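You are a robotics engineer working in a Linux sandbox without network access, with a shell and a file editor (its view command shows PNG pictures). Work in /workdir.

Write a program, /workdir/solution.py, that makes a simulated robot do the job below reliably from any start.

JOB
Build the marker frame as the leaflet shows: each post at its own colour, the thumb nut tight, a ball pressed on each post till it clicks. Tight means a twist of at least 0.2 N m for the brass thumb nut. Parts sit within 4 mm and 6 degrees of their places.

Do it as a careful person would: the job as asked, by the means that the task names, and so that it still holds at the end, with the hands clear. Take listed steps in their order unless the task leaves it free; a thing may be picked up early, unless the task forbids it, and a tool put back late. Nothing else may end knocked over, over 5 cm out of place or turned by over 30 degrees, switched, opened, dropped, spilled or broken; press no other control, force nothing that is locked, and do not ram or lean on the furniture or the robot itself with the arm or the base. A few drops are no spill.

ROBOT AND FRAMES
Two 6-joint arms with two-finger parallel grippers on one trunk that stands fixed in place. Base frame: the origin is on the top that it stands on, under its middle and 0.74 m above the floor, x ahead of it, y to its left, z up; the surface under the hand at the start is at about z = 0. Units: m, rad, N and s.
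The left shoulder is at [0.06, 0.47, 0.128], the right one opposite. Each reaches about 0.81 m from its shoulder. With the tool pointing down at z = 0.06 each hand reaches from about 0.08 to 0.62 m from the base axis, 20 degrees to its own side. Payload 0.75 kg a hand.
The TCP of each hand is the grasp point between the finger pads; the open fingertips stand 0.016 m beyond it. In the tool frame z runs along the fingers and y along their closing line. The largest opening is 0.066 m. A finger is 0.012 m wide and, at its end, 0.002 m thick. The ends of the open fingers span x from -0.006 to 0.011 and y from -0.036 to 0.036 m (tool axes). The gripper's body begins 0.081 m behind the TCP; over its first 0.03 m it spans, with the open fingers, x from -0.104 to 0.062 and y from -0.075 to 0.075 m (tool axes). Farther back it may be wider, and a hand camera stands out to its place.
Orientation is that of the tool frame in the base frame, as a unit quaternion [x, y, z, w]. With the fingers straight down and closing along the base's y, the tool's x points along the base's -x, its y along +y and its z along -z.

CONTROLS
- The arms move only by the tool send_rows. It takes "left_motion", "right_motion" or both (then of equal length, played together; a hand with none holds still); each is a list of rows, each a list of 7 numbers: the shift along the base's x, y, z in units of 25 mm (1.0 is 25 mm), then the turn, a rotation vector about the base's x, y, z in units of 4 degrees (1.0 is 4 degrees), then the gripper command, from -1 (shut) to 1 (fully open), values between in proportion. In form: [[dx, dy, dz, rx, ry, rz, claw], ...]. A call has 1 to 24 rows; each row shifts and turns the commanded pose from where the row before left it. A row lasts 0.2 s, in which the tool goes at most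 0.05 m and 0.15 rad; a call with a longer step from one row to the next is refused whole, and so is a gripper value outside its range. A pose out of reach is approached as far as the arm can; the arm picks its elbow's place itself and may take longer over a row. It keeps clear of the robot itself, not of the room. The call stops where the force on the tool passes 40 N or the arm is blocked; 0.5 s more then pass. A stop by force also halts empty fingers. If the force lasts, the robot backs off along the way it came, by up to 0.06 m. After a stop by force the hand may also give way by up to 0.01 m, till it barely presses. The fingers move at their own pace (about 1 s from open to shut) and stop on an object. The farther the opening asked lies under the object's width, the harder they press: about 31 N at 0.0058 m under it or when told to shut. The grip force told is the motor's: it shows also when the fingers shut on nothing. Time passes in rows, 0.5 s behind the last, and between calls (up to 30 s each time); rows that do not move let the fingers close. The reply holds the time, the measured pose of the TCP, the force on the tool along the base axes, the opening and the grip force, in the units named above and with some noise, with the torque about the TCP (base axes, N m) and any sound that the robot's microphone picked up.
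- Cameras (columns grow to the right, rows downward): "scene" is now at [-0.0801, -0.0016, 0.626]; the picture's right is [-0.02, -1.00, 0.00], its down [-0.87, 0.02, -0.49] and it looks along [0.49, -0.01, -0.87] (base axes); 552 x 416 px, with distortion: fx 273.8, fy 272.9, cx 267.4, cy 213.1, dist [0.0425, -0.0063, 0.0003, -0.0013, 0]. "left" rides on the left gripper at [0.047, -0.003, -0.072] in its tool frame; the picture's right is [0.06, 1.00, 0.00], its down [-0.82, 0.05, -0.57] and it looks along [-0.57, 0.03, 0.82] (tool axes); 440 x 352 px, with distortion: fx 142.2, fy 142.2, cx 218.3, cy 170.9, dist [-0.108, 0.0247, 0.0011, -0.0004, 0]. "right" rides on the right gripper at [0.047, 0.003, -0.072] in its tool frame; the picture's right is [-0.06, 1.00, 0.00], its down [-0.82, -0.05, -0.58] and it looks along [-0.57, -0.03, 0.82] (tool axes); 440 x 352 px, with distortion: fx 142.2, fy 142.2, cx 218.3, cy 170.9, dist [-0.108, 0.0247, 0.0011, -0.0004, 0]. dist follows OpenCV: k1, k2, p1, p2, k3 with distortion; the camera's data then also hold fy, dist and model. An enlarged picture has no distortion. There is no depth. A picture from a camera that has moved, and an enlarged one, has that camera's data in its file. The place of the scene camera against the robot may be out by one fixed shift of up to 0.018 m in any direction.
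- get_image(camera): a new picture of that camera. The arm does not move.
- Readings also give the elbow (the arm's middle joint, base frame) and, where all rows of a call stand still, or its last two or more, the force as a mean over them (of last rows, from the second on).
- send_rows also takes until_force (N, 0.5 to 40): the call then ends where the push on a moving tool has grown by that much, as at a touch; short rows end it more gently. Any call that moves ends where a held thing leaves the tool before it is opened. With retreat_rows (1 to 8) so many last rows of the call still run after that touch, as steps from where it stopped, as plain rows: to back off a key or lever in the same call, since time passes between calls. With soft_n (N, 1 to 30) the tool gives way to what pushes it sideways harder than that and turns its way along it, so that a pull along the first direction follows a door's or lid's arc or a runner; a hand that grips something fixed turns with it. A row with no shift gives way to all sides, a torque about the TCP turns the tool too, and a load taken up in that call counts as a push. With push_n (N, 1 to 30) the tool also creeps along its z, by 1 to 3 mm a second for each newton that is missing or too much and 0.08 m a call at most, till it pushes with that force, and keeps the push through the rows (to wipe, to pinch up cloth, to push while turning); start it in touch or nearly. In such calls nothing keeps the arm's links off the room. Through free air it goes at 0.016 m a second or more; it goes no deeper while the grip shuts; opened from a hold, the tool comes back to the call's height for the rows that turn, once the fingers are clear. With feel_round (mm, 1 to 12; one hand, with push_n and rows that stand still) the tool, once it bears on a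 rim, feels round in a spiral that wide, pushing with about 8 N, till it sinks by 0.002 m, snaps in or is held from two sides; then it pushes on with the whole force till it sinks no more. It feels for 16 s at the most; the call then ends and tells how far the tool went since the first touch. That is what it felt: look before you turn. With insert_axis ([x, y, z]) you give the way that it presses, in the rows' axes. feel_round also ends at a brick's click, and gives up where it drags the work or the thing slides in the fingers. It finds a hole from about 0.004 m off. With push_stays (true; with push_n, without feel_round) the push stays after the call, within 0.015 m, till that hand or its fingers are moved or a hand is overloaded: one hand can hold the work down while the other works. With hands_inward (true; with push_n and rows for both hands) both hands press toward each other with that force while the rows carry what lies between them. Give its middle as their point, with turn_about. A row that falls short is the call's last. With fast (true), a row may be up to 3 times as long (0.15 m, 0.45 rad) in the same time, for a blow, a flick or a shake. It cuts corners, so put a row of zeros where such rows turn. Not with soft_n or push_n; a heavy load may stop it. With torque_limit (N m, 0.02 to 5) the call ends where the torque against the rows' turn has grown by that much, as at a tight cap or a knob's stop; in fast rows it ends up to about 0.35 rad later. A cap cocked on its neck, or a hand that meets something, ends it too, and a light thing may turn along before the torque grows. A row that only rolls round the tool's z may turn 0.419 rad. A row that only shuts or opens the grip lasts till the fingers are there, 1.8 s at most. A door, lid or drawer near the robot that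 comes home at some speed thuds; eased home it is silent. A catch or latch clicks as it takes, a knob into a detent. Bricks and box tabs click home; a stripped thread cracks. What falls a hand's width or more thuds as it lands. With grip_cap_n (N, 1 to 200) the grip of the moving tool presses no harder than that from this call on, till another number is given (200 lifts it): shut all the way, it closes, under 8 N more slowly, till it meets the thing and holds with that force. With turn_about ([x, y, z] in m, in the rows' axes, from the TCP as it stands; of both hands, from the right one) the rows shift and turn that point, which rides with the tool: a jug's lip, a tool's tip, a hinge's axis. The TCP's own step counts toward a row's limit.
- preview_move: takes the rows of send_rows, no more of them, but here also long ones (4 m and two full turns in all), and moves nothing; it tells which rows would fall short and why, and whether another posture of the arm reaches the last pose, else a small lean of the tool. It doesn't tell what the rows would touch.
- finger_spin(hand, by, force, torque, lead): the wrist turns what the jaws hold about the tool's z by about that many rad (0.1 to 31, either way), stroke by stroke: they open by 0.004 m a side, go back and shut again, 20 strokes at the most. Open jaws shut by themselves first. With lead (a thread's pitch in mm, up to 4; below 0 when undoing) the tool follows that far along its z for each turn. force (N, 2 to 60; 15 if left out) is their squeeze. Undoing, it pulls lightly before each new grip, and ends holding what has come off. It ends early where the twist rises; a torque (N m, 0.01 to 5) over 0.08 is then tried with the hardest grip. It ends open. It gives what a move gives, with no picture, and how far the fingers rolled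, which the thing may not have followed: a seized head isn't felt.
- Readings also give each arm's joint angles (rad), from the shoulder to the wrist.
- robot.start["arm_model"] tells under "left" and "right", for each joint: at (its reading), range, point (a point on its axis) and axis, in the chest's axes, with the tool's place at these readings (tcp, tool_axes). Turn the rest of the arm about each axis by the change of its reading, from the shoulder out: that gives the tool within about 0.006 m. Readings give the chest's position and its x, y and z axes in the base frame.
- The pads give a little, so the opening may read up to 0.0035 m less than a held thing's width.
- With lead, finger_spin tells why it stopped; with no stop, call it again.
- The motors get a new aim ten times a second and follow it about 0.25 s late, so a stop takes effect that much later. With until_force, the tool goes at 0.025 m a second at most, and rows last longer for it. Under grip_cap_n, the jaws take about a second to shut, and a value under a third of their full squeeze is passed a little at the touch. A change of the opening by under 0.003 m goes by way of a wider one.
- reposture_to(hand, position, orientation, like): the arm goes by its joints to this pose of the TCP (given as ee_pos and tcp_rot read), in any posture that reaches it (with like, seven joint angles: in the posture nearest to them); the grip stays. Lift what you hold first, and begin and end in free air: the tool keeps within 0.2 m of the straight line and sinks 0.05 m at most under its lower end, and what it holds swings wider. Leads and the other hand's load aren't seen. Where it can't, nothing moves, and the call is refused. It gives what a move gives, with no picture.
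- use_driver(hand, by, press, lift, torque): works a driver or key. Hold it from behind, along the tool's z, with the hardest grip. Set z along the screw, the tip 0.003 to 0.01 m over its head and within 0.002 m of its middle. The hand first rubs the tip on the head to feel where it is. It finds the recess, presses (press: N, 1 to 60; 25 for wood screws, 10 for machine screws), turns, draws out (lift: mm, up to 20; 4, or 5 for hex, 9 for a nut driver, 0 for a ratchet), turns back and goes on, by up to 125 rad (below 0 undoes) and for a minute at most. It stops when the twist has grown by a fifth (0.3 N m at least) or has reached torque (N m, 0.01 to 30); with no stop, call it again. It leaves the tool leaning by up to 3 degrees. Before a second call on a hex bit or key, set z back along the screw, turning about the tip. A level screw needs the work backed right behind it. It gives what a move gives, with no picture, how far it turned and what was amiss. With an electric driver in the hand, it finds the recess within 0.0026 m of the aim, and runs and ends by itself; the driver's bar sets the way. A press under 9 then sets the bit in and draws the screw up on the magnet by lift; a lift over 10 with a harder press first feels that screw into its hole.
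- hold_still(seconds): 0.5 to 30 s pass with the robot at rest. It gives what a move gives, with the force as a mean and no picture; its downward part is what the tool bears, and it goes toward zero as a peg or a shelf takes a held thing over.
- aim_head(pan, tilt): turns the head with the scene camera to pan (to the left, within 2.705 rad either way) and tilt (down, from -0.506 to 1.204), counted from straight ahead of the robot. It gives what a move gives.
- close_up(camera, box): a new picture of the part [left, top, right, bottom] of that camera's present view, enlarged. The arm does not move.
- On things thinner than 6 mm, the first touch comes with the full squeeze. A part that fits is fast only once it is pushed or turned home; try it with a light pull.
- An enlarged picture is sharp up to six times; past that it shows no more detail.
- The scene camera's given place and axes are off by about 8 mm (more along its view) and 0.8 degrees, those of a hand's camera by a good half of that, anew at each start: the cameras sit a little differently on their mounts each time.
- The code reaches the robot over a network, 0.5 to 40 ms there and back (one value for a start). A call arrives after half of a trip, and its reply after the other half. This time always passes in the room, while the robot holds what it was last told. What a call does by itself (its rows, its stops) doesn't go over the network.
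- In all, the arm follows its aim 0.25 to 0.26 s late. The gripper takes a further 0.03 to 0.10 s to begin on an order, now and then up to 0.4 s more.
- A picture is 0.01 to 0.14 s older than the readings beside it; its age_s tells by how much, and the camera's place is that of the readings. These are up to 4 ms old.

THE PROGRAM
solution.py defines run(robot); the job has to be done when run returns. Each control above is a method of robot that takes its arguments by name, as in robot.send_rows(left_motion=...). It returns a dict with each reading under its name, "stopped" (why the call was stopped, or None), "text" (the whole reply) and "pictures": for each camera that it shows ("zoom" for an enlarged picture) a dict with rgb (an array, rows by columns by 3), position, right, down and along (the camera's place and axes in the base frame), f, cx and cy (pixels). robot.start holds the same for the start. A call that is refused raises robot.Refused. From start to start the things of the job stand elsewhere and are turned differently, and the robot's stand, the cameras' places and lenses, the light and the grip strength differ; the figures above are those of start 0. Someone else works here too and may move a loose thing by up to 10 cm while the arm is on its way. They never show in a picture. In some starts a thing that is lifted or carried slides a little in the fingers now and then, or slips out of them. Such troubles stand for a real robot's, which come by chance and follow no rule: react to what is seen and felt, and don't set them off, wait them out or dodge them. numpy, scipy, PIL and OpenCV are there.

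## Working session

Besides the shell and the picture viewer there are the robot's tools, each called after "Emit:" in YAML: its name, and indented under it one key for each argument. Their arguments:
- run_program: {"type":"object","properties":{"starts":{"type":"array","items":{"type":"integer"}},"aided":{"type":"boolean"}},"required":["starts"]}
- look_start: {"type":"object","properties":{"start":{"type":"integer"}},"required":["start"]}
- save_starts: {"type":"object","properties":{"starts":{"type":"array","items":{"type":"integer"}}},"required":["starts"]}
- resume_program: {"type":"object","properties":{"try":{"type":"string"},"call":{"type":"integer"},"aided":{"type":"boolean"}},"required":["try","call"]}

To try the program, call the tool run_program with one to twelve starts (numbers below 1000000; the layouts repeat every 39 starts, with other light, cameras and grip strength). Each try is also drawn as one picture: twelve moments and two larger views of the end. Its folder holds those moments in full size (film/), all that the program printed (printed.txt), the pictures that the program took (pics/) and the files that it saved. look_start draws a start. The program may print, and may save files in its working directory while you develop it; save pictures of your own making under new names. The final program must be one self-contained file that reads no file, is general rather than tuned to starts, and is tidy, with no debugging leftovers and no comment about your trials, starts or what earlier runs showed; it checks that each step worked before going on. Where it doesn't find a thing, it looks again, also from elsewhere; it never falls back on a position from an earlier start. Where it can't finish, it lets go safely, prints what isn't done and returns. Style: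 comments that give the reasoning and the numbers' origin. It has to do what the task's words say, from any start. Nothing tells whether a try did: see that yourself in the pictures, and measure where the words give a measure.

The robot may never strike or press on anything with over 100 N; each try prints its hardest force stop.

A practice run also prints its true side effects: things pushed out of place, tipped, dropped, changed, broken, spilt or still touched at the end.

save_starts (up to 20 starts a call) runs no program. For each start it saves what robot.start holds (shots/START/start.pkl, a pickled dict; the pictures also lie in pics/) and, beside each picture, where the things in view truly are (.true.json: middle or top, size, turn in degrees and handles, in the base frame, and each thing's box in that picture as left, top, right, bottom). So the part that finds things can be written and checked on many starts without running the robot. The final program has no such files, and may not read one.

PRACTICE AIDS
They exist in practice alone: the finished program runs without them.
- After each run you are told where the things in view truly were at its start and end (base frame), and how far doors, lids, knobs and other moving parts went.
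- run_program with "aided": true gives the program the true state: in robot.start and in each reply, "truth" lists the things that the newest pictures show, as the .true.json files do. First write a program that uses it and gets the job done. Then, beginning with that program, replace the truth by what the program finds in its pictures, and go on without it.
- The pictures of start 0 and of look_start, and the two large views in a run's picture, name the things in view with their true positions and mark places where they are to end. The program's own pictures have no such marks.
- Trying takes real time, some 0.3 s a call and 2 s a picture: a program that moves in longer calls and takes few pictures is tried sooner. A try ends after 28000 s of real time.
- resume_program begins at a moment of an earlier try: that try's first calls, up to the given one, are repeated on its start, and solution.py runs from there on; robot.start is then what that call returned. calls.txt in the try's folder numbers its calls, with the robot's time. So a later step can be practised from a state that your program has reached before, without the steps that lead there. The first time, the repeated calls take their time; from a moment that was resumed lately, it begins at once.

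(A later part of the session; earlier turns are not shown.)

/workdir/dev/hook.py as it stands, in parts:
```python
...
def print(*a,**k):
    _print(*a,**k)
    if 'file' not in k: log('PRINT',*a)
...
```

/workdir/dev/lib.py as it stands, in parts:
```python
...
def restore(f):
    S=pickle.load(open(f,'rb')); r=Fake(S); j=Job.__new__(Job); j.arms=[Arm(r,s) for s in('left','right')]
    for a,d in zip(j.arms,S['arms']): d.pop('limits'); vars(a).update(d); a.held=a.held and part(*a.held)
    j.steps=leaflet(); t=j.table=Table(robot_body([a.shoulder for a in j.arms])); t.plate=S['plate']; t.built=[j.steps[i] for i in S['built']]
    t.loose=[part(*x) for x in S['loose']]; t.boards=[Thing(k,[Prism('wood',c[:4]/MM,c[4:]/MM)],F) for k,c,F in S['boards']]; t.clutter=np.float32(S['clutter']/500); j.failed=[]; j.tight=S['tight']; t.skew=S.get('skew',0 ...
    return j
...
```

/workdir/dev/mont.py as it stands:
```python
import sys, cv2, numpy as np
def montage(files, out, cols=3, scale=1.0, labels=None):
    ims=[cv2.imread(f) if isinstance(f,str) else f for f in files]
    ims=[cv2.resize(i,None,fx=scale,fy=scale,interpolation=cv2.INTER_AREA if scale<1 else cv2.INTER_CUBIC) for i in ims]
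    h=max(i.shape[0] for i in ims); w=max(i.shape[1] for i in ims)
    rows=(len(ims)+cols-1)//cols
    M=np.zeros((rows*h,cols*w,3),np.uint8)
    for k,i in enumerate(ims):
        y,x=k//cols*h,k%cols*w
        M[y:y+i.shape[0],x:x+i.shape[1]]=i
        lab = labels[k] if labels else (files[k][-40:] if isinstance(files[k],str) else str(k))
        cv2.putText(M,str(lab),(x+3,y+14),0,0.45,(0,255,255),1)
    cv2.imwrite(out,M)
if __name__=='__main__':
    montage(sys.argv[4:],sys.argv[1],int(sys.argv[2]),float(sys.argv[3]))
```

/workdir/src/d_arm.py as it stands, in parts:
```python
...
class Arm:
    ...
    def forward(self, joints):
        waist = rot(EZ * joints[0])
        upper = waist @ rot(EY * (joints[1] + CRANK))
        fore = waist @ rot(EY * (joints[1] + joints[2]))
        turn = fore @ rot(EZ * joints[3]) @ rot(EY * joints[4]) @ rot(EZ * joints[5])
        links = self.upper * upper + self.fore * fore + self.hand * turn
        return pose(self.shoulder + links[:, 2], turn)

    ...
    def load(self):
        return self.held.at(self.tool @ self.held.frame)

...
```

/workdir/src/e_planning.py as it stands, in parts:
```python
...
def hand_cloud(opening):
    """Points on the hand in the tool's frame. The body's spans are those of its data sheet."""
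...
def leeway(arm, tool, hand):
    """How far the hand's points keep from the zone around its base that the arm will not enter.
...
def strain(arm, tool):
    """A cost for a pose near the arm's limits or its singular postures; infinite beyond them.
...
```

```bash
cd /workdir; L=runs/034_start105/log.txt; n=$(grep -n "PLAN ball" $L | head -1 | cut -d: -f1); grep -E "^ *[0-9]+ #[0-9]+ +(left|right) " $L; sed -n "$n,\$p" $L | cut -c1-200 | head -130
```

```text
 102 #91  left [0.7 0.  0.3 1.2 2.8 0.6] [-1.9  2.5 -4.   0.2  0.2  0.3] [ 91.3 100.2 110. ]
 102 #91  right [ 1.7 -0.1 -0.  -1.8 -2.  -0.5] [ 6.1 -0.9 -6.5 -0.   0.  -0.3] [ 94.3  99.1 107.4]
 390 #342  PLAN ball on the red post at (-75, 48) mm on the plate right cost 1.2 ball[150 -42  17] t0 lean 12 
 405 #347  take ball[150 -42  17] t0 sup 0.92 n 68 [-0.3  0.1 -0.3  0.2 -0.1 -0. ] o058
 408 #351  take ball[149 -42  17] t1 sup 0.95 n 160 [-0.  -0.1  0.1  0.4 -0.3 -0. ] o059
 408 #351  same sup 0.97 n 93
 416 #361  same sup 0.86 n 87
 416 #361  check_hold ball[150 -41  43] t1 sup 0.94 n 94 [-0.4 -0.3 -0.8  0.4 -0.3  0. ] o060
 416 #361  held w 22.2 33.3 [ 0.   0.3  0.2  0.1 -0.5 -0. ]
 421 #366  same sup 0.79 n 63
 421 #366  check_hold ball[282 -63 140] t8 sup 0.82 n 74 [-0.1 -0.1  0.2 -7.  -3.4  0.1] o061
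 421 #366  sight_seat plate[319  19   0] t0 sup 0.92 n 746 [-0.1  0.2 -0.4 -0.2 -0.1  0. ] o062
 425 #373  sight_seat plate[319  19   0] t0 sup 0.92 n 804 [ 0.2  0.2  0.4 -0.   0.1 -0.1] o063
 428 #376  mouth [ 0.8  0.9  6.3  0.4 -0.1  0. ] 9.0
 430 #377  {'push_n': 8} F [0.5, 0.6, 3.3] T [-0.14, 0.07, 0.0] w 0.022 []
 433 #378  {'push_n': 14} F [2.9, 2.9, 16.0] T [-0.29, 0.03, 0.04] w 0.022 []
 435 #379  {'push_n': 20} F [1.7, 2.0, 21.8] T [-0.28, -0.02, 0.03] w 0.0217 []
 437 #380  {'push_n': 1} F [-2.4, -4.2, 3.3] T [0.26, -0.14, -0.01] w 0.0217 []
 437 #380  home False [ 2.6 -1.4 -1.5  0.5 -0.2  0. ]
 441 #385  same sup 0.18 n 12
 441 #385  check_hold ball[283 -62 143] t1 sup 0.84 n 62 [ 0.1 -0.   2.   0.   0.   0. ] o064
 441 #385  sight_seat plate[319  19   0] t0 sup 0.80 n 704 [ 0.2 -0.2 -0.2  0.2 -0.3  0.1] o065
 443 #389  sight_seat plate[319  19   0] t0 sup 0.81 n 683 [ 0.1  0.1  0.3  0.1  0.  -0. ] o066
 448 #395  mouth [ 0.6  0.   6.8  0.1 -0.   0. ] 2.9
 451 #396  {'push_n': 8} F [0.4, 1.2, 2.8] T [-0.2, 0.06, 0.08] w 0.0217 []
 453 #397  {'push_n': 14} F [0.8, -1.8, 11.5] T [-0.3, 0.11, 0.07] w 0.0217 []
 455 #398  {'push_n': 20} F [3.3, 3.4, 16.8] T [-0.21, 0.09, 0.06] w 0.021 []
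 457 #399  {'push_n': 1} F [5.9, 8.5, 4.0] T [0.27, -0.25, -0.09] w 0.021 []
 457 #399  home False [  8.3   6.2 -75.6   1.9  -1.2   0. ]
 465 #405  same sup 0.21 n 13
 465 #405  check_hold ball[284 -59 149] t40 sup 0.69 n 48 [  1.4   0.8   3.7  31.1 -24.6   0. ] o067
 465 #405  sight_seat plate[319  19   0] t0 sup 0.81 n 710 [-0.4  0.1 -0.2 -0.1  0.   0.1] o068
 472 #413  sight_seat plate[319  19  -1] t0 sup 0.82 n 187 [ 0.  -0.6 -0.4  0.   0.2 -0. ] o069
 474 #416  mouth [ 1.8  1.3  5.1  0.  -0.   0. ] 3.8
 477 #417  {'push_n': 8} F [1.9, 2.5, 2.3] T [-0.12, 0.16, 0.03] w 0.021 []
 479 #418  {'push_n': 14} F [2.3, 3.0, 14.9] T [-0.35, 0.0, 0.01] w 0.021 []
 481 #419  {'push_n': 20} F [2.0, 0.1, 21.5] T [-0.47, -0.01, 0.04] w 0.021 []
 484 #420  {'push_n': 1} F [-0.9, -1.9, 1.6] T [-0.18, 0.16, -0.06] w 0.021 []
 484 #420  home False [  1.   -0.1 -68.8  -0.1   0.3  -0. ]
 491 #426  same sup 0.53 n 43
 491 #426  check_hold ball[285 -61 145] t0 sup 0.56 n 45 [ 0.1  0.3 -0.4  0.   0.   0. ] o070
 491 #426  sight_seat plate[319  18  -1] t0 sup 0.82 n 186 [-0.1 -0.4 -0.1 -0.1  0.   0.1] o071
 493 #430  sight_seat plate[319  19  -1] t0 sup 0.79 n 172 [ 0.   0.3 -0.  -0.  -0.   0. ] o072
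 497 #435  mouth [-1.6 -2.3  2.1  0.1  0.1 -0. ] 1.0
 500 #436  {'push_n': 8} F [0.0, 0.6, 2.6] T [-0.13, 0.2, -0.02] w 0.021 []
 502 #437  {'push_n': 14} F [0.4, 1.0, 1.9] T [-0.15, 0.19, -0.01] w 0.021 []
 504 #438  {'push_n': 20} F [1.6, 0.9, 20.4] T [-0.3, 0.07, 0.04] w 0.021 []
 506 #439  {'push_n': 1} F [-3.3, -5.4, 4.7] T [0.12, -0.09, -0.04] w 0.021 []
 506 #439  home False [ -1.3  -3.3 -72.4   0.8  -0.3   0. ]
 514 #445  same sup 0.45 n 36
 514 #445  check_hold ball[286 -60 144] t0 sup 0.49 n 39 [ 0.1  0.1 -0.1  0.   0.   0. ] o073
 514 #445  sight_seat plate[319  18  -1] t0 sup 0.81 n 189 [ 0.1 -0.4 -0.  -0.1  0.1 -0.1] o074
 516 #449  sight_seat plate[319  19  -1] t0 sup 0.81 n 173 [-0.4  0.5 -0.   0.1 -0.1  0.1] o075
 522 #456  mouth [-1.2  0.9  5.6  0.3  0.1  0. ] 3.2
 524 #457  {'push_n': 8} F [0.8, 0.8, 1.7] T [-0.14, 0.12, 0.03] w 0.0208 []
 526 #458  {'push_n': 14} F [4.3, 5.6, 14.5] T [-0.31, 0.02, 0.05] w 0.0208 []
 528 #459  {'push_n': 20} F [1.3, 1.5, 21.3] T [-0.45, -0.06, 0.07] w 0.0208 []
 531 #460  {'push_n': 1} F [-1.0, -2.1, 2.6] T [-0.13, 0.16, 0.05] w 0.0208 []
 531 #460  home False [ -1.4  -1.5 -69.4   0.    0.2  -0. ]
 538 #466  same sup 0.53 n 41
 538 #466  check_hold ball[286 -60 145] t20 sup 0.56 n 43 [  0.1   0.1  -0.1  14.9 -13.2   0. ] o076
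 538 #466  sight_seat plate[319  18  -1] t0 sup 0.81 n 190 [ 0.1 -0.3  0.  -0.   0.1 -0.1] o077
 550 #475  sight_seat plate[319  18  -1] t0 sup 0.70 n 204 [-0.2  0.   0.1  0.2 -0.1  0. ] o078
 568 #483  mouth [ 14.9  38.5 -20.6   9.9  -7.2   0. ] 0.1
 571 #484  {'push_n': 8} F [7.5, 8.2, 9.9] T [0.36, -0.05, 0.07] w 0.0208 []
 573 #485  {'push_n': 14} F [4.4, 3.6, 15.4] T [0.63, -0.16, 0.0] w 0.0208 []
 575 #486  {'push_n': 20} F [1.9, -1.3, 19.9] T [0.98, -0.32, 0.0] w 0.0208 []
 578 #487  {'push_n': 1} F [-9.6, -11.5, 3.7] T [0.45, -0.17, -0.08] w 0.0208 []
 578 #487  home False [ 14.5  38.7 -35.3  11.8  -7.2   0. ]
 585 #493  same sup 0.66 n 38
 585 #493  check_hold ball[263 -89 139] t0 sup 0.69 n 38 [ 0.   0.1 -0.4  0.   0.   0. ] o079
 585 #493  sight_seat plate[319  18  -1] t0 sup 0.55 n 342 [ 0.6 -0.1 -0.3 -0.3 -0.2 -0. ] o080
 593 #502  sight_seat plate[319  19  -1] t0 sup 0.60 n 97 [-0.6  0.3 -0.1  0.1 -0.1  0. ] o081
 600 #509  mouth [ 3.5  2.6  2.3  0.3 -0.2  0. ] -1.1
 603 #510  {'push_n': 8} F [5.9, 6.3, -0.1] T [-0.09, 0.19, 0.09] w 0.0205 []
 605 #511  {'push_n': 14} F [1.0, 1.8, 3.5] T [0.01, 0.12, 0.04] w 0.0205 []
 607 #512  {'push_n': 20} F [8.5, 7.2, 22.3] T [-0.36, 0.08, 0.16] w 0.0205 []
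 609 #513  {'push_n': 1} F [2.3, 1.5, 4.2] T [0.15, -0.02, -0.16] w 0.0205 []
 609 #513  home False [  8.6  -0.3 -70.7   1.9  -1.6   0. ]
 618 #520  same sup 0.66 n 46
 618 #520  check_hold ball[273 -74 143] t1 sup 0.68 n 49 [ 0.2 -0.   0.5  0.   0.   0. ] o082
 618 #520  sight_seat plate[319  18  -1] t1 sup 0.66 n 293 [ 0.2 -0.8 -0.  -0.  -0.2 -0.2] o083
 622 #527  sight_seat plate[319  18  -1] t0 sup 0.60 n 180 [-0.1  0.1  0.4 -0.   0.5 -0.1] o084
 625 #530  mouth [-3.8 -1.   5.9  0.1  0.2 -0. ] 0.1
 627 #531  {'push_n': 8} F [0.8, 1.8, 2.6] T [-0.08, 0.2, 0.08] w 0.0205 []
 629 #532  {'push_n': 14} F [0.3, -1.1, 6.5] T [0.27, -0.06, 0.06] w 0.0205 []
 631 #533  {'push_n': 20} F [-2.7, -7.2, 19.2] T [1.64, -0.88, 0.0] w 0.0205 []
 634 #534  {'push_n': 1} F [-4.9, -6.9, 4.4] T [0.97, -0.51, -0.09] w 0.0205 []
 634 #534  home False [ -5.6  -3.1 -65.7   3.3   0.5   0. ]
 640 #537  PRINT Setback: the ball does not go in
 646 #547  survey plate[319  19   0] t0 tray[ 283 -224    0] t0 rack[224 253   0] t0 bar[ 371 -284    8] t0 red[267 223   4] t0 nut[ 252 -421    0] t2 yellow[187 322   4] t1 ball[ 228 -297   27] t1 ba
 646 #547  o085
 656 #552  same sup 0.56 n 40
 656 #552  check_hold ball[  61 -309   38] t0 sup 0.66 n 47 [-0.2  0.7  0.   0.   0.   0. ] o086
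 663 #558  {} F [-0.5, 6.6, -4.4] T [0.22, -0.01, 0.0] w 0.034 ["right hand out of reach, approached as far as the arm can: row 3 (row 3: the arm would meet the robot's body; short by 0.018 m and 0.0 
 663 #558  PRINT Setback: the right arm was stopped: row 3 (row 3: the arm would meet the robot's body; short by 0.018 m and 0.0 rad)
 663 #559  {} F [0.0, 5.0, -3.5] T [0.21, -0.01, -0.01] w 0.034 ["right hand out of reach, approached as far as the arm can: row 1 (row 1: the arm would meet the robot's body; short by 0.021 m and 0.0
 663 #559  PRINT Setback: the right arm was stopped: row 1 (row 1: the arm would meet the robot's body; short by 0.021 m and 0.0 rad)
 664 #560  {} F [0.6, 6.4, -3.1] T [0.2, 0.0, 0.05] w 0.034 ["right hand out of reach, approached as far as the arm can: row 1 (row 1: the arm would meet the robot's body; short by 0.021 m and 0.0 rad
 664 #560  PRINT Setback: the right arm was stopped: row 1 (row 1: the arm would meet the robot's body; short by 0.021 m and 0.0 rad)
 665 #561  {} F [0.5, 5.4, -3.3] T [0.22, -0.01, 0.03] w 0.034 ["right hand out of reach, approached as far as the arm can: row 1 (row 1: the arm would meet the robot's body; short by 0.02 m and 0.0 r
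 665 #561  PRINT Setback: the right arm was stopped: row 1 (row 1: the arm would meet the robot's body; short by 0.02 m and 0.0 rad)
 666 #562  {} F [0.4, 4.7, -3.8] T [0.19, 0.0, 0.02] w 0.034 ["right hand out of reach, approached as far as the arm can: row 1 (row 1: the arm would meet the robot's body; short by 0.021 m and 0.0 ra
 666 #562  PRINT Setback: the right arm was stopped: row 1 (row 1: the arm would meet the robot's body; short by 0.021 m and 0.0 rad)
 666 #563  {} F [0.2, 5.3, -3.7] T [0.17, 0.03, -0.01] w 0.034 ["right hand out of reach, approached as far as the arm can: row 1 (row 1: the arm would meet the robot's body; short by 0.021 m and 0.0 
 666 #563  PRINT Setback: the right arm was stopped: row 1 (row 1: the arm would meet the robot's body; short by 0.021 m and 0.0 rad)
 667 #564  {} F [-0.4, 4.4, -3.5] T [0.16, 0.02, 0.02] w 0.034 ["right hand out of reach, approached as far as the arm can: row 1 (row 1: the arm would meet the robot's body; short by 0.02 m and 0.0 r
 667 #564  PRINT Setback: the right arm was stopped: row 1 (row 1: the arm would meet the robot's body; short by 0.02 m and 0.0 rad)
 668 #565  {} F [0.1, 3.9, -2.6] T [0.2, -0.04, 0.03] w 0.034 ["right hand out of reach, approached as far as the arm can: row 1 (row 1: the arm would meet the robot's body; short by 0.021 m and 0.0 r
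 668 #565  PRINT Setback: the right arm was stopped: row 1 (row 1: the arm would meet the robot's body; short by 0.021 m and 0.0 rad)
 669 #566  {} F [-0.4, 3.7, -3.1] T [0.17, 0.02, -0.02] w 0.034 ["right hand out of reach, approached as far as the arm can: row 1 (row 1: the arm would meet the robot's body; short by 0.021 m and 0.0
 669 #566  PRINT Setback: the right arm was stopped: row 1 (row 1: the arm would meet the robot's body; short by 0.021 m and 0.0 rad)
 670 #567  {} F [-1.3, 3.1, -3.0] T [0.16, 0.0, 0.02] w 0.034 ["right hand out of reach, approached as far as the arm can: row 1 (row 1: the arm would meet the robot's body; short by 0.021 m and 0.0 r
 670 #567  PRINT Setback: the right arm was stopped: row 1 (row 1: the arm would meet the robot's body; short by 0.021 m and 0.0 rad)
 670 #568  {} F [0.8, 3.4, -3.0] T [0.13, 0.01, 0.02] w 0.034 ["right hand out of reach, approached as far as the arm can: row 1 (row 1: the arm would meet the robot's body; short by 0.021 m and 0.0 r
 670 #568  PRINT Setback: the right arm was stopped: row 1 (row 1: the arm would meet the robot's body; short by 0.021 m and 0.0 rad)
 670 #568  PRINT Not done: red post at (-75, 48) mm on the plate; ball on the red post at (-75, 48) mm on the plate; ball on the blue post at (0, 48) mm on the plate; ball on the yellow post at (75, -
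```

```bash
cd /workdir && R=runs/034_start105; python3 - <<'EOF'
import cv2,numpy as np,glob
R='/workdir/runs/034_start105/'
ims=[]
for n in (60,61,63,64,66,67,69,70,76):
    im=cv2.imread(glob.glob(R+'o%03d*.jpg'%n)[0]); im=im[:,-660:].copy(); cv2.putText(im,str(n),(5,25),0,.8,(0,255,255),2); ims.append(im)
cv2.imwrite('/workdir/view/a.jpg',np.vstack([np.hstack(ims[i:i+3]) for i in (0,3,6)]))
EOF
```

```text
(no output)
```

View /workdir/view/a.jpg

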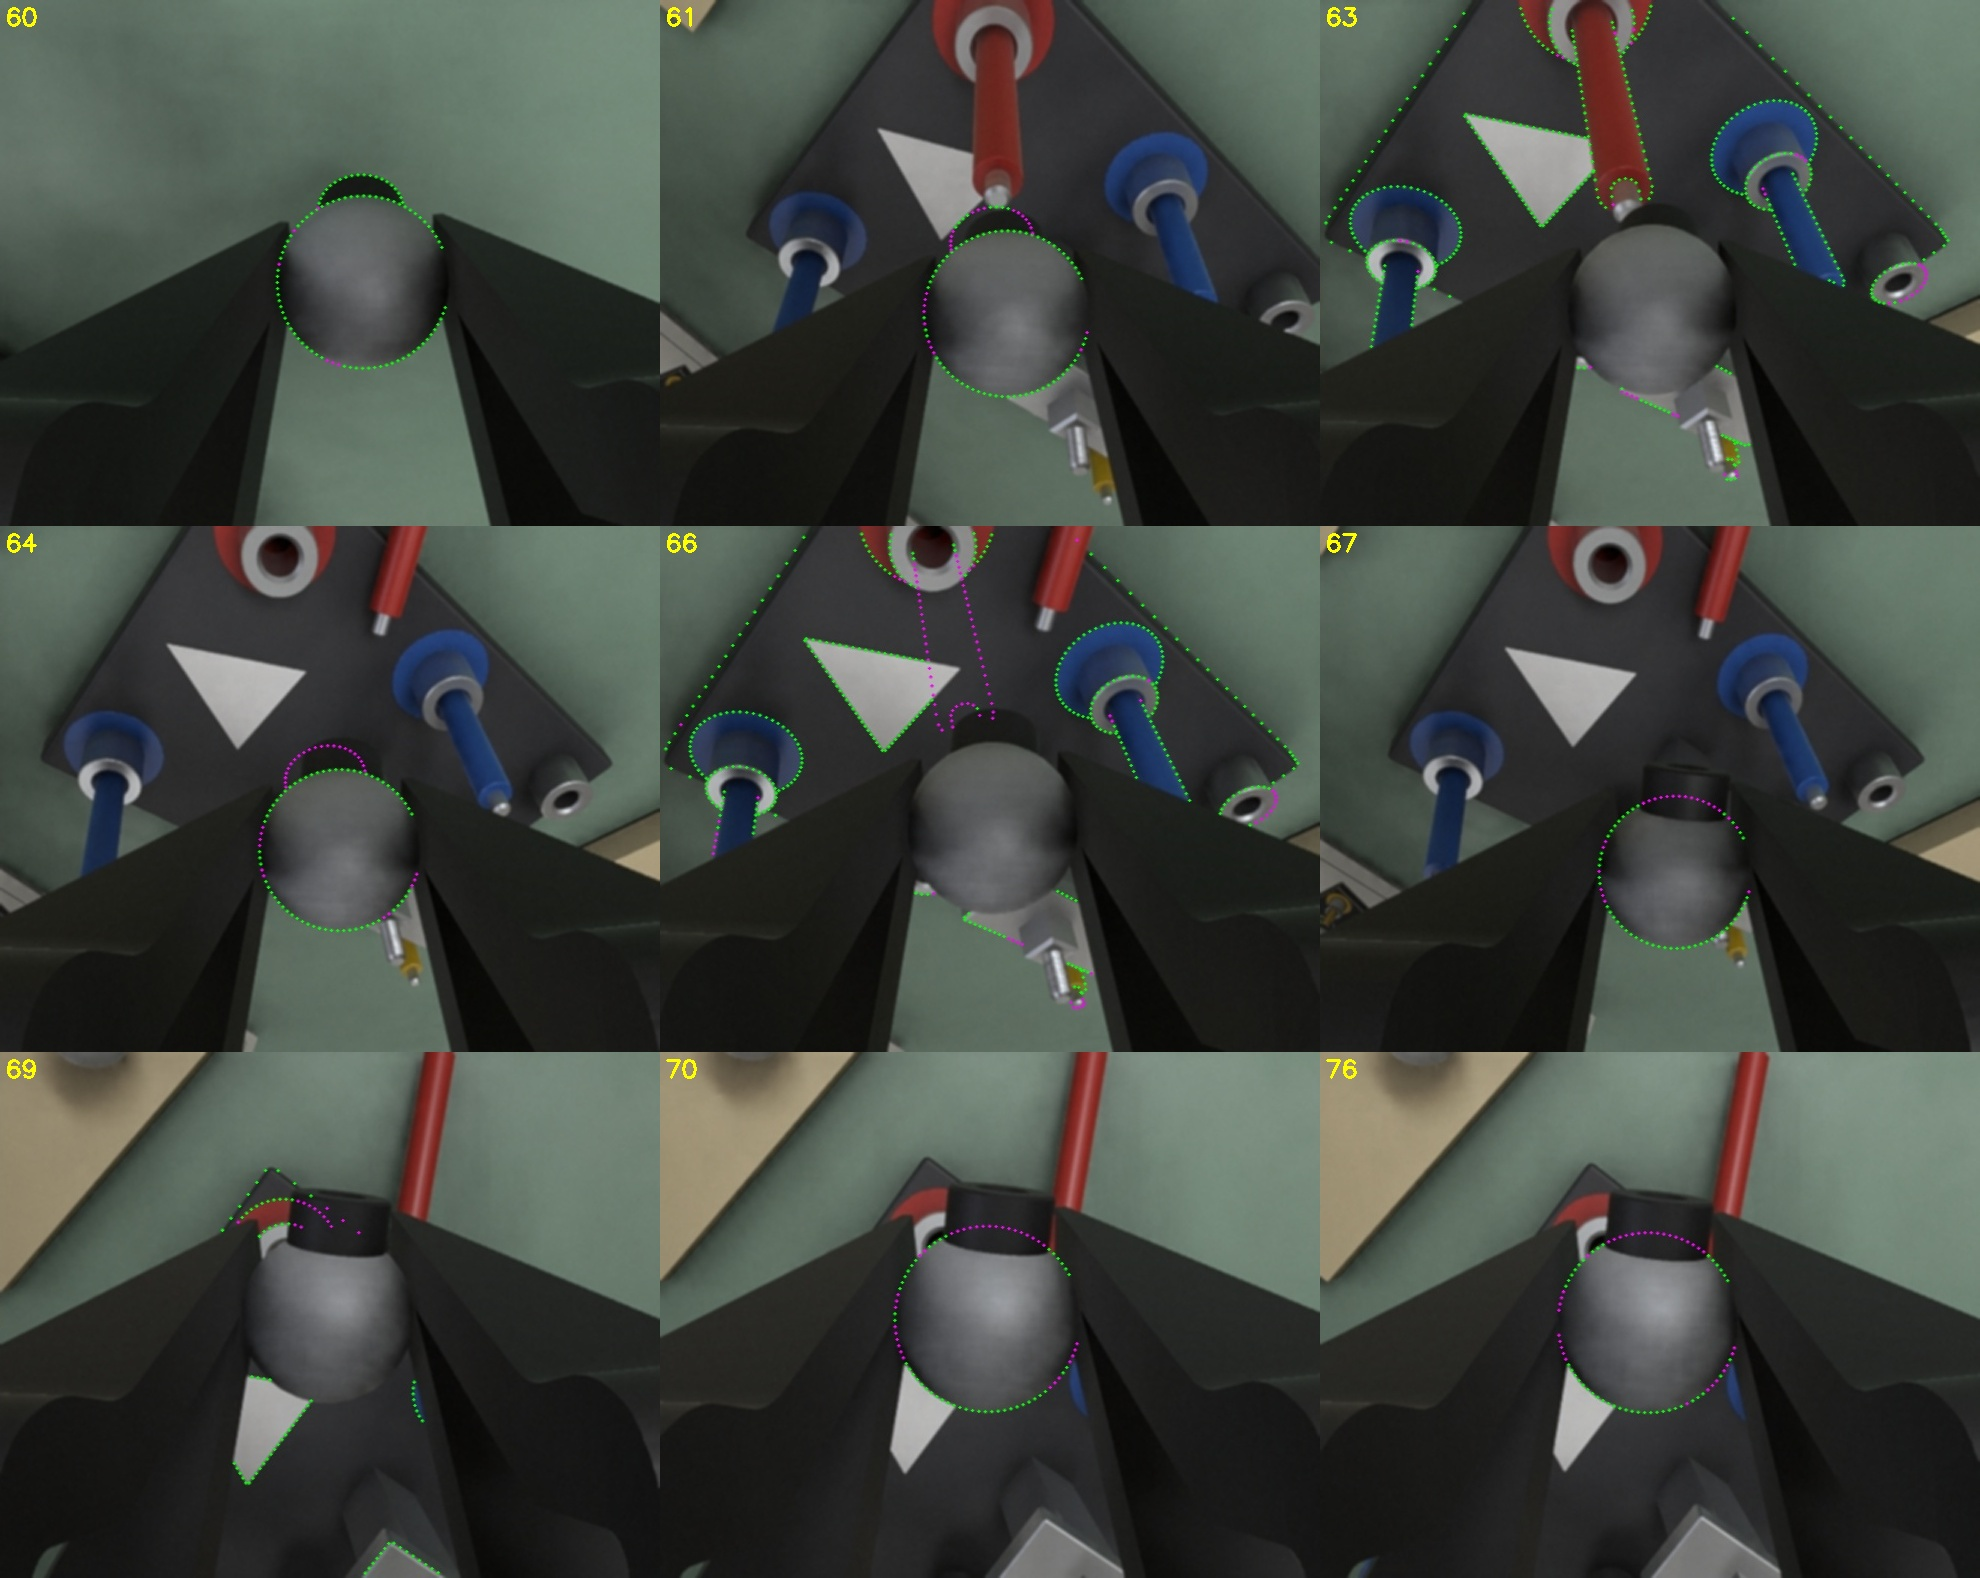

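```bash
cd /workdir && cat dev/k10.py; cd dev; python3 - <<'EOF'
from lib import *
R='/workdir/runs/034_start105'
j=restore(sorted(glob.glob(R+'/s[0-9]*.pkl'))[-1])
for f in sorted(glob.glob(R+'/stop*.pkl'))[:3]:
    side,aim0,path,q,text=pickle.load(open(f,'rb')); a=j.arms[side=='right']
    print(f,q,'aim',aim0,'end',path[-1]); T=a.forward(q); print(T[:3,3]*1000,'z',T[:3,2],'x',T[:3,0],'leeway',leeway(a,a.forward(q+a.offsets),hand_cloud(.034))*1000,strain(a,a.forward(q+a.offsets)))
    print([round(leeway(a,a.forward(x+a.offsets),hand_cloud(.034))*1000) for x in path[:6]])
print(text)
EOF
cd ..; ls runs/034_start105/film; L=runs/034_start111/log.txt; n=$(grep -n "PLAN bubble" $L | head -1 | cut -d: -f1); grep -E "^ *[0-9]+ #[0-9]+ +(left|right) " $L; sed -n "$n,\$p" $L | grep -v "push_n': 1}" | cut -c1-260 | head -90
```

```text
from lib import *
import re
for f in sorted(glob.glob('/workdir/runs/%s_*/stop*.pkl'%sys.argv[1])):
    side,aim,path,joints,text=pickle.load(open(f,'rb')); j=restore(sorted(glob.glob(f[:-12]+'s[0-9]*.pkl'))[0]); a=j.arms[side=='right']
    k=np.argmin(norm(path-joints)); print(f[14:],side,len(path),'row',k+1,re.findall(r'row \d+[^\n]{0,70}',text)[:1])
    print('  at',joints,a.forward(joints)[:3,3]*1000,'first',path[0],'aim',aim)
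    for q in path[max(k-1,0):k+3]: print('    ',q,a.forward(q)[:3,3]*1000)
    print('   end',path[-1],a.forward(path[-1])[:3,3]*1000)
/workdir/runs/034_start105/stop0558.pkl [ 1.57  0.05  2.33 -0.01  1.6  -0.2 ] aim [ 1.57  0.16  2.28 -0.01  1.53 -0.2 ] end [-1.13 -0.36  1.86  0.03  1.67  0.01]
[  62.  -336.8   74.4] z [ 0.01 -0.75 -0.67] x [ 0.2  -0.65  0.73] leeway -1.7720186794564912 0.002176091013967786
[7, -3, 0, 13, 29, 45]
/workdir/runs/034_start105/stop0559.pkl [ 1.57  0.05  2.33 -0.01  1.6  -0.2 ] aim [ 1.57  0.05  2.33 -0.01  1.6  -0.2 ] end [-1.13 -0.36  1.86  0.03  1.67  0.01]
[  62.  -337.    74.4] z [ 0.01 -0.75 -0.67] x [ 0.2  -0.65  0.73] leeway -1.9703178059348458 0.0021760220449776073
[-3, 10, 26, 42, 59, 75]
/workdir/runs/034_start105/stop0560.pkl [ 1.57  0.05  2.33 -0.01  1.6  -0.2 ] aim [ 1.57  0.05  2.33 -0.01  1.6  -0.2 ] end [-1.13 -0.36  1.86  0.03  1.67  0.01]
[  62.  -337.1   74.5] z [ 0.01 -0.75 -0.67] x [ 0.2  -0.65  0.73] leeway -2.0694651393399903 0.0021760434995394496
[-3, 10, 26, 42, 59, 75]
time: 664.2
left_ee_pos: [0.1833, 0.6978, 0.2533]
left_tcp_rot: [-0.523, 0.852, 0.006, 0.032]
left_ft_force: [-0.5, -0.7, 0.3]
left_wrist_torque: [0.02, 0.0, 0.01]
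left_gripper_width: 0.0225
left_grasp_force: 0.1
left_joint angles: [-1.091, -0.368, 0.0, 1.861, 0.021, 1.587, 0.009]
left_elbow: [0.0361, 0.424, 0.4291]
right_ee_pos: [0.062, -0.3371, 0.0745]
right_tcp_rot: [0.709, -0.575, 0.262, 0.313]
right_ft_force: [0.6, 6.4, -3.1]
right_wrist_torque: [0.2, 0.0, 0.05]
right_gripper_width: 0.034
right_grasp_force: 0.0
right_joint angles: [1.573, 0.052, 0.0, 2.328, -0.01, 1.604, -0.202]
right_elbow: [0.06, -0.3948, 0.4239]
right hand out of reach, approached as far as the arm can: row 1 (row 1: the arm would meet the robot's body; short by 0.021 m and 0.0 rad)
right joints allow a turn about the tool's z of: [1.047, 0.0]
chest position: [0.0001, -0.0001, 0.1281]
chest axes: [[1.0, 0.0, 0.0], [0.0, 1.0, 0.0], [0.0, 0.0, 1.0]]
head pan, tilt: [-0.072, 1.129]
00_0s.png
01_25s.png
02_60s.png
03_88s.png
04_116s.png
05_163s.png
06_203s.png
07_283s.png
08_358s.png
09_445s.png
10_614s.png
11_670s.png
 106 #89  left [-0.  -0.1 -0.4 -1.5 -2.4 -0.9] [ 1.3  4.   0.8 -0.2  0.3 -0.1] [100.1 101.   98.9]
 106 #89  right [-1.1 -0.1 -0.5  0.6  0.8 -2.4] [-12.6  -1.2  12.3  -0.4   0.3   0.1] [100.  100.7  99.3]
 106 #101  PLAN bubble level left cost 4.0 level[154  95  -1] t1 lean 21 
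 124 #106  take level[155  94  -1] t1 sup 0.97 n 87 [ 1.  -1.2 -0.5  0.4  1.2  0. ] o013
 127 #110  take level[155  94  -1] t0 sup 0.81 n 178 [-0.1 -0.4  0.6 -1.1 -0.1  0. ] o014
 127 #110  same sup 0.98 n 127
 132 #115  same sup 0.12 n 16
 132 #115  check_hold level[155  96  24] t1 sup 0.79 n 104 [ 0.6 -0.   1.5  0.5  0.6 -0. ] o015
 132 #115  held w 22.4 33.0 [-1.2  0.3 -2.8 -0.2  0.8  0.1]
 144 #124  same sup 0.88 n 73
 144 #124  check_hold level[361  -9 128] t0 sup 0.88 n 73 [ 0.  -0.1 -0.  -0.1 -0.3 -0. ] o016
 144 #124  sight_seat plate[301 -21   1] t1 sup 0.93 n 638 [ 1.5 -0.6  1.   0.5 -0.3 -0.1] o017
 150 #131  sight_seat plate[300 -21   1] t0 sup 0.91 n 367 [-0.7  0.1  0.4 -0.4  0.5  0.2] o018
 152 #133  mouth [-0.2 -0.1  2.6 -0.1  0.1  0. ] 2.1
 155 #134  {'push_n': 8} F [2.7, -1.2, 12.0] T [0.19, 0.03, -0.01] w 0.0224 []
 171 #135  {'push_n': 9, 'feel_round': 3} F [0.1, -2.5, 15.3] T [0.38, 0.23, -0.13] w 0.0224 []
 174 #136  home False [-0.3  0.1  2.7 -1.8 -0.   0. ]
 179 #142  same sup 0.87 n 73
 179 #142  check_hold level[360  -7 131] t0 sup 0.87 n 72 [-0.1 -0.1 -0.1  0.1 -0.1 -0. ] o019
 179 #142  sight_seat plate[300 -21   1] t1 sup 0.92 n 636 [ 0.3  0.4 -0.1  0.4 -0.5 -0.2] o020
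 185 #148  sight_seat plate[300 -21   1] t0 sup 0.91 n 378 [-0.4 -0.  -0.1 -0.2  0.5  0.1] o021
 189 #152  mouth [-0.2 -0.1  2.5 -0.4  0.1  0. ] 8.1
 191 #153  {'push_n': 8} F [2.1, -1.1, 9.0] T [0.09, 0.05, -0.02] w 0.0224 []
 208 #154  {'push_n': 9, 'feel_round': 3} F [-0.4, 0.8, 12.8] T [0.18, 0.08, -0.04] w 0.0224 []
 210 #155  home False [ 0.2 -0.9  2.8 -0.5  0.8  0. ]
 216 #162  same sup 0.88 n 71
 216 #162  check_hold level[359  -8 128] t1 sup 0.89 n 73 [ 0.3  0.1  0.2  0.8 -1.  -0. ] o022
 216 #162  sight_seat plate[301 -21   1] t1 sup 0.93 n 643 [ 0.5 -0.5 -0.1  0.2 -0.4 -0.1] o023
 224 #170  sight_seat plate[300 -21   1] t0 sup 0.90 n 380 [-0.5  0.4  0.2 -0.2  0.4 -0. ] o024
 230 #177  mouth [-0.8 -1.2  3.5 -0.1 -0.  -0. ] 4.6
 232 #178  {'push_n': 8} F [-2.1, 5.4, 10.3] T [-0.02, -0.06, 0.01] w 0.0224 []
 249 #179  {'push_n': 9, 'feel_round': 3} F [-1.4, -2.1, 12.2] T [0.09, -0.02, 0.02] w 0.0224 []
 251 #180  home False [-0.4  0.1  2.6 -1.5 -0.   0. ]
 258 #188  same sup 0.86 n 71
 258 #188  check_hold level[359  -9 127] t1 sup 0.90 n 72 [-0.3 -0.3 -0.2 -0.6  0.7  0. ] o025
 258 #188  sight_seat plate[300 -21   1] t0 sup 0.92 n 637 [ 0.3 -0.   0.   0.2 -0.3  0.2] o026
 264 #194  sight_seat plate[300 -20   1] t0 sup 0.92 n 378 [-0.5  0.4 -0.2 -0.3  0.3  0.1] o027
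 268 #198  mouth [ 1.2  1.8  4.7 -0.4  0.1  0. ] 10.7
 270 #199  {'push_n': 8} F [4.1, -3.2, 9.2] T [0.23, 0.0, -0.05] w 0.0224 []
 287 #200  {'push_n': 9, 'feel_round': 3} F [-0.2, -3.3, 10.3] T [-0.03, 0.01, 0.13] w 0.0224 []
 289 #201  home False [-0.4 -0.5  2.3 -0.8  0.1  0. ]
 295 #207  same sup 0.89 n 73
 295 #207  check_hold level[361 -11 128] t1 sup 0.88 n 72 [ 0.3  0.2  0.2  0.9 -0.7 -0. ] o028
 295 #207  sight_seat plate[300 -21   1] t0 sup 0.94 n 643 [ 0.3 -0.4  0.2  0.3 -0.3 -0. ] o029
 300 #213  sight_seat plate[300 -21   1] t0 sup 0.91 n 347 [-0.1  0.  -0.2 -0.4  0.4  0.1] o030
 306 #220  mouth [ 1.9 -1.7  5.2 -0.5 -0.4  0. ] 3.6
 308 #221  {'push_n': 8} F [4.0, -3.8, 10.4] T [0.16, -0.03, -0.04] w 0.0224 []
 321 #222  {'push_n': 9, 'feel_round': 3} F [6.6, -7.8, 4.3] T [0.15, 0.02, -0.1] w 0.0224 ['stopped in row 8 (left hand): it sank and bears again, or is held from two sides; the commanded pose is now the measured one']
 324 #223  home False [-0.3 -0.8  2.4 -0.7  0.4  0. ]
 328 #228  same sup 0.87 n 71
 328 #228  check_hold level[363 -11 129] t2 sup 0.85 n 70 [ 0.3  0.3  0.2  1.3 -0.7 -0. ] o031
 328 #228  sight_seat plate[301 -21   2] t0 sup 0.93 n 638 [ 0.5 -0.4  0.5  0.4 -0.5 -0.1] o032
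 336 #237  sight_seat plate[300 -21   1] t0 sup 0.90 n 346 [-0.3  0.4 -0.5 -0.3  0.4  0.2] o033
 339 #240  mouth [-0.4  0.9  4.1 -0.4 -0.1  0. ] 2.7
 342 #241  {'push_n': 8} F [3.3, -2.5, 10.6] T [0.28, 0.1, -0.05] w 0.0224 []
 358 #242  {'push_n': 9, 'feel_round': 3} F [6.3, -3.0, 9.3] T [0.32, 0.17, -0.17] w 0.0224 []
 361 #243  home False [-1.  -0.5  2.3 -1.5 -0.   0. ]
 366 #249  same sup 0.87 n 71
 366 #249  check_hold level[361 -10 127] t2 sup 0.85 n 70 [ 0.3  0.3  0.2  1.3 -0.8 -0. ] o034
 366 #249  sight_seat plate[300 -20   1] t1 sup 0.93 n 636 [ 0.   0.4  0.   0.4 -0.5 -0.1] o035
 374 #258  sight_seat plate[300 -21   1] t0 sup 0.90 n 360 [-0.2 -0.3 -0.1 -0.4  0.2  0.2] o036
 377 #262  mouth [-1.7 -3.8  4.6 -0.3 -0.2 -0. ] 4.7
 380 #263  {'push_n': 8} F [3.5, -1.1, 10.2] T [0.1, 0.1, -0.07] w 0.0224 []
 396 #264  {'push_n': 9, 'feel_round': 3} F [-9.2, 8.7, 10.5] T [-0.03, -0.15, 0.07] w 0.0224 []
 399 #265  home False [ 4.6 -7.3  4.7 -0.9 -0.4 -0. ]
 404 #271  same sup 0.89 n 75
 404 #271  check_hold level[362  -9 129] t2 sup 0.92 n 77 [ 0.2  0.3  0.2  1.4 -0.7 -0. ] o037
 404 #271  sight_seat plate[300 -21   1] t0 sup 0.94 n 651 [ 0.2 -0.3  0.1  0.3 -0.1 -0.3] o038
 410 #277  sight_seat plate[300 -21   1] t0 sup 0.92 n 375 [-0.   0.1 -0.1 -0.3  0.2  0.2] o039
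 414 #281  mouth [ 2.7  2.7  4.9 -0.4  0.4  0. ] 9.3
 416 #282  {'push_n': 8} F [0.1, -0.6, 10.1] T [0.15, 0.05, -0.07] w 0.0224 []
 433 #283  {'push_n': 9, 'feel_round': 3} F [8.0, -9.4, 10.0] T [-0.08, -0.18, 0.07] w 0.0224 []
 435 #284  home False [-0.4  6.3  4.6 -0.4  0.1  0. ]
 439 #287  PRINT Setback: the level does not go in
 446 #302  survey plate[299 -20   0] t0 tray[ 323 -265    0] t0 rack[327 273   0] t0 bar[ 410 -341    9] t10 red[397 306   4] t0 red[353 229   4] t1 blue[301 317   4] t0 blue[374 267   4] t0 nut[ 191 -352    0] t1 yellow[320 352   4] t1 yellow[274 274   4] t1 
 446 #302  o040
 458 #310  same sup 0.86 n 71
 458 #310  check_hold level[361  -9 124] t2 sup 0.87 n 72 [ 0.2  0.2  0.1  1.1 -0.9 -0. ] o041
 458 #310  sight_seat plate[300 -21   1] t0 sup 0.92 n 626 [ 1.2 -0.7  1.1  0.4 -0.2 -0.1] o042
 464 #317  sight_seat plate[300 -21   1] t0 sup 0.91 n 358 [-0.3  0.2  0.2 -0.3  0.4  0.2] o043
 468 #322  mouth [-1.  -0.2  2.7  0.2  0.2 -0. ] 3.5
 471 #323  {'push_n': 8} F [-3.2, 5.0, 9.3] T [0.03, -0.16, 0.03] w 0.0224 []
 488 #324  {'push_n': 9, 'feel_round': 3} F [-3.4, -2.0, 9.0] T [-0.03, -0.1, 0.11] w 0.0224 []
 490 #325  home False [-0.9 -0.2  2.6 -1.4 -0.   0. ]
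 497 #332  same sup 0.85 n 70
 497 #332  check_hold level[359  -8 127] t1 sup 0.85 n 70 [ 0.2  0.2  0.2  1.2 -0.8 -0. ] o044
 497 #332  sight_seat plate[300 -20   1] t0 sup 0.92 n 632 [ 0.   0.5 -0.2  0.3 -0.4  0.1] o045
 502 #338  sight_seat plate[300 -20   1] t0 sup 0.91 n 349 [-0.2 -0.   0.2 -0.4  0.3  0.1] o046
 505 #340  mouth [-0.6 -0.2  2.1 -0.2  0.   0. ] 7.0
 507 #341  {'push_n': 8} F [2.4, -0.4, 10.8] T [0.13, 0.01, -0.04] w 0.0224 []
 524 #342  {'push_n': 9, 'feel_round': 3} F [2.2, -6.1, 12.8] T [0.31, 0.23, -0.13] w 0.0224 []
 526 #343  home False [-0.6 -0.4  2.4 -1.5  0.5  0. ]
```

```bash
cd /workdir && L=runs/034_start111/log.txt; grep -E "PLAN|PRINT|home|stopped|survey|mouth" $L | cut -c1-130 | awk '$1>520' | head -60; python3 dev/k10.py 034 2>&1 | grep -A7 start111
```

```text
 526 #343  home False [-0.6 -0.4  2.4 -1.5  0.5  0. ]
 543 #361  mouth [-1.  -1.5  3.8 -0.3 -0.2  0. ] 4.1
 565 #364  home False [-0.4  0.2  2.4  0.2 -0.4 -0. ]
 583 #384  mouth [ 0.4  0.6  3.6 -0.3 -0.1  0. ] 3.9
 605 #387  home False [-0.1 -0.7  2.8 -0.7  0.8  0. ]
 619 #403  mouth [ 2.  -1.9  5.5 -0.5  0.  -0. ] 10.9
 634 #405  {'push_n': 9, 'feel_round': 3} F [-0.8, -0.1, 0.6] T [-0.18, -0.04, 0.11] w 0.0224 ['stopped in row 8 (left hand): it s
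 636 #406  home False [ 0.4  0.2  3.2 -0.5  0.7  0. ]
 652 #423  mouth [-0.6  0.3  3.2 -0.7  0.1  0. ] 8.3
 674 #426  home False [ 0.2 -0.2  3.6 -2.   1.4  0. ]
 691 #445  mouth [-2.9 -2.8  5.3 -0.3 -0.  -0. ] 2.5
 713 #448  home False [-0.2 -0.6  3.5 -1.3 -1.3 -0. ]
 720 #453  {} F [-4.1, 4.5, -1.0] T [-0.09, 0.03, 0.02] w 0.0224 ['stopped in row 2 (left hand): the force on the tool passed its 
 720 #453  PRINT Setback: the left arm was stopped: stopped in row 2 (left hand): the force on the tool passed its limit at 40 N (
 727 #468  survey plate[343 -18   0] t0 tray[ 323 -265    0] t0 rack[327 273   0] t0 bar[ 410 -341    9] t10 red[397 306   4] t0 r
 762 #494  survey plate[343 -18   0] t0 tray[ 323 -265    0] t0 rack[327 273   0] t0 bar[ 410 -341    9] t10 red[397 306   4] t0 r
 849 #535  PLAN bubble level right cost 4.6 level[123 164  -1] t1 lean 32 
 897 #576  mouth [ 0.   0.1  4.  -0.1 -0.2 -0. ] 2.7
 902 #578  home True [-0.2  0.8  1.2  0.4  0.2  0. ]
 918 #598  survey plate[343 -18   0] t0 tray[ 323 -265    0] t0 rack[327 273   0] t0 bar[ 410 -341    9] t10 red[397 306   4] t0 r
 918 #598  PLAN red post at (-75, 48) mm on the plate left cost 1.2 red[353 229   4] t1 lean 0 
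 953 #627  mouth [ 0.1  0.8 17.4  0.  -0.2  0. ] 2.2
 958 #629  home True [ 0.8 -0.9 -0.3 -0.6 -0.5  0. ]
 972 #650  survey plate[343 -18   0] t0 tray[ 323 -265    0] t0 rack[327 274   0] t0 bar[ 410 -341    9] t10 red[397 306   4] t0 b
 972 #650  PLAN blue post at (0, 48) mm on the plate left cost 1.2 blue[301 317   4] t0 lean -0 
1010 #682  mouth [ 0.8 -0.1 15.7 -0.  -0.1 -0. ] 3.2
1015 #684  home True [ 0.1 -1.6 -1.5 -0.1 -0.2 -0. ]
1029 #704  survey plate[343 -18   0] t0 tray[ 323 -265    0] t0 rack[327 273   0] t0 bar[ 410 -341    9] t10 red[397 306   4] t0 b
1029 #704  PLAN yellow post at (75, -48) mm on the plate left cost 4.0 yellow[274 274   4] t1 lean 23 
1069 #738  mouth [ 0.4 -0.  16.1 -0.2 -0.2 -0. ] 4.5
1074 #740  home True [ 0.8 -1.  -0.8 -0.3 -0.3 -0. ]
1090 #761  survey plate[343 -18   0] t0 tray[ 323 -265    0] t0 rack[327 273   0] t0 bar[ 410 -341    9] t10 red[397 306   4] t0 b
1090 #761  PLAN blue post at (-75, -48) mm on the plate left cost 1.2 blue[374 267   4] t0 lean 12 
1132 #798  mouth [ 0.5 -0.9 15.9 -0.5 -0.2 -0. ] 2.9
1137 #800  home True [ 0.8 -1.7 -0.6 -0.6 -0.2 -0. ]
1152 #820  survey plate[343 -18   0] t0 tray[ 323 -265    0] t0 rack[327 274   0] t0 bar[ 410 -341    9] t10 red[397 306   4] t0 n
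1152 #820  PLAN ball on the red post at (-75, 48) mm on the plate right cost 1.2 ball[ 318 -237   28] t1 lean 12 
1193 #857  mouth [ 0.5  0.3  6.4  0.1 -0.2  0. ] 2.6
1198 #859  home True [ 1.1  1.3  0.   0.8 -0.5  0. ]
1212 #876  survey plate[343 -18   0] t0 tray[ 322 -266    0] t0 rack[327 274   0] t0 bar[ 410 -341    9] t10 red[397 306   4] t0 n
1212 #876  PLAN ball on the blue post at (0, 48) mm on the plate right cost 1.3 ball[ 312 -188   28] t0 lean 12 
1248 #907  mouth [-1.2  0.8  3.1  0.2  0.2  0. ] 1.0
1253 #909  home True [ 1.6  1.7 -0.3  1.4 -0.5  0. ]
1267 #926  survey plate[343 -18   0] t0 tray[ 322 -266    0] t0 rack[327 274   0] t0 bar[ 410 -341    9] t10 red[397 306   4] t0 n
1267 #926  PLAN ball on the yellow post at (75, -48) mm on the plate right cost 1.3 ball[ 324 -287   27] t1 lean 11 
1306 #961  mouth [ 0.3  1.1  6.9  0.4 -0.1  0. ] 2.3
1311 #963  home True [ 1.   1.8 -0.1  0.6 -0.6  0. ]
1325 #980  survey plate[343 -18   0] t0 tray[ 321 -266    0] t0 rack[327 274   0] t0 bar[ 410 -341    9] t10 red[397 306   4] t0 n
1325 #980  PLAN ball on the blue post at (-75, -48) mm on the plate right cost 1.3 ball[ 152 -160   17] t0 lean 12 
1359 #1006  mouth [ 0.1  0.2  3.7  0.1 -0.1  0. ] 3.3
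1364 #1008  home True [ 0.   0.5 -0.7  0.6 -0.2  0. ]
1376 #1025  survey plate[343 -18   0] t0 tray[ 321 -266    0] t0 rack[327 274   0] t0 bar[ 410 -341    9] t10 red[397 306   4] t0 
1376 #1025  PLAN cross bar right cost 3.1 bar[ 410 -341    9] t10 lean 4 
1414 #1058  mouth [-0.1  0.  21.9  0.  -0.1 -0.3] 1.7
1419 #1060  home True [ 0.  -0.6 -0.5  0.4 -0.2 -0.1]
1434 #1080  survey plate[343 -18   0] t0 tray[ 321 -266    0] t0 rack[327 274   0] t0 red[397 306   4] t0 nut[ 191 -352    0] t1 y
1434 #1080  PLAN thumb nut right cost 4.8 nut[ 191 -352    0] t1 lean 1 
1478 #1116  mouth [-0.3 -0.4  7.   1.   0.   0. ] 2.5
1482 #1118  home True [-0.1 -0.2  3.7  1.   2.5  0. ]
1500 #1139  survey plate[343 -18   0] t0 tray[ 321 -266    0] t0 rack[327 274   0] t0 red[397 306   4] t0 yellow[320 352   4] t1 b
034_start111/stop0453.pkl left 3 row 1 ['row 2 (left hand): the force on the tool passed its limit at 40 N (the read']
  at [-0.85  0.79  0.68 -0.44  1.65  1.44] [363.6  -3.2 144.5] first [-0.86  0.79  0.71 -0.41  1.65  1.45] aim [-0.86  0.78  0.71 -0.41  1.64  1.44]
     [-0.86  0.79  0.71 -0.41  1.65  1.45] [359.79  -0.29 131.35]
     [-0.86  0.77  0.72 -0.41  1.64  1.45] [359.18   0.41 138.8 ]
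     [-0.86  0.76  0.73 -0.41  1.64  1.45] [358.58   1.12 146.25]
   end [-0.86  0.76  0.73 -0.41  1.64  1.45] [358.58   1.12 146.25]
```

```bash
cd /workdir && L=runs/034_start111/log.txt; awk '$1>=675 && $1<=727' $L | cut -c1-200; sed -n 445,455p runs/034_start111/calls.txt; python3 - <<'EOF'
import cv2,numpy as np,glob,re
R='/workdir/runs/034_start111/'
ns=[int(m) for l in open(R+'log.txt') if 675<=int(l.split()[0])<=727 for m in re.findall(r' o(\d\d\d)',l)]
a=cv2.imread(glob.glob(R+'o%03d*.jpg'%ns[-2])[0]); b=cv2.imread(glob.glob(R+'o%03d*.jpg'%ns[-1])[0]); c=cv2.imread(glob.glob(R+'o040*.jpg')[0])
h,w=b.shape[:2]
cv2.imwrite('/workdir/view/a.jpg',np.vstack([a,np.hstack([c[100:650,w//2-330:w//2+330],b[100:650,w//2-330:w//2+330]])]))
EOF
```

```text
 680 #432  same sup 0.80 n 65
 680 #432  check_hold level[360  -9 133] t1 sup 0.81 n 65 [-0.2 -0.2 -0.2 -0.8  0.7  0. ] o059
 680 #432  sight_seat plate[298 -22   1] t0 sup 0.95 n 709 [-0.2 -0.3 -0.1  0.1 -0.2  0. ] o060
 686 #438  sight_seat plate[299 -22   1] t0 sup 0.88 n 393 [ 0.1  0.3 -0.2 -0.1  0.1 -0. ] o061
 691 #445  mouth [-2.9 -2.8  5.3 -0.3 -0.  -0. ] 2.5
 693 #446  {'push_n': 8} F [-3.4, 4.6, 11.3] T [0.04, -0.11, 0.04] w 0.0224 []
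 710 #447  {'push_n': 9, 'feel_round': 3} F [5.9, 0.7, 12.5] T [0.12, 0.01, -0.13] w 0.0224 []
 713 #448  {'push_n': 1} F [4.7, -0.6, 4.3] T [-0.15, -0.1, 0.09] w 0.0224 []
 713 #448  home False [-0.2 -0.6  3.5 -1.3 -1.3 -0. ]
 720 #453  {} F [-4.1, 4.5, -1.0] T [-0.09, 0.03, 0.02] w 0.0224 ['stopped in row 2 (left hand): the force on the tool passed its limit at 40 N (the readings are from after the stop); the commanded po
 720 #453  PRINT Setback: the left arm was stopped: stopped in row 2 (left hand): the force on the tool passed its limit at 40 N (the readings are from after the stop); the commanded pose is now the m
 727 #468  survey plate[343 -18   0] t0 tray[ 323 -265    0] t0 rack[327 273   0] t0 bar[ 410 -341    9] t10 red[397 306   4] t0 red[353 229   4] t1 blue[301 317   4] t0 blue[374 267   4] t0 nut[ 191 
 727 #468  o062
445 690.9 s send_rows
446 693.4 s send_rows
447 710.1 s send_rows
448 712.6 s send_rows
449 713.8 s send_rows
450 715.9 s send_rows
451 717.5 s send_rows
452 718.8 s send_rows
453 719.7 s send_rows
454 722.8 s send_rows
455 725.9 s send_rows
```

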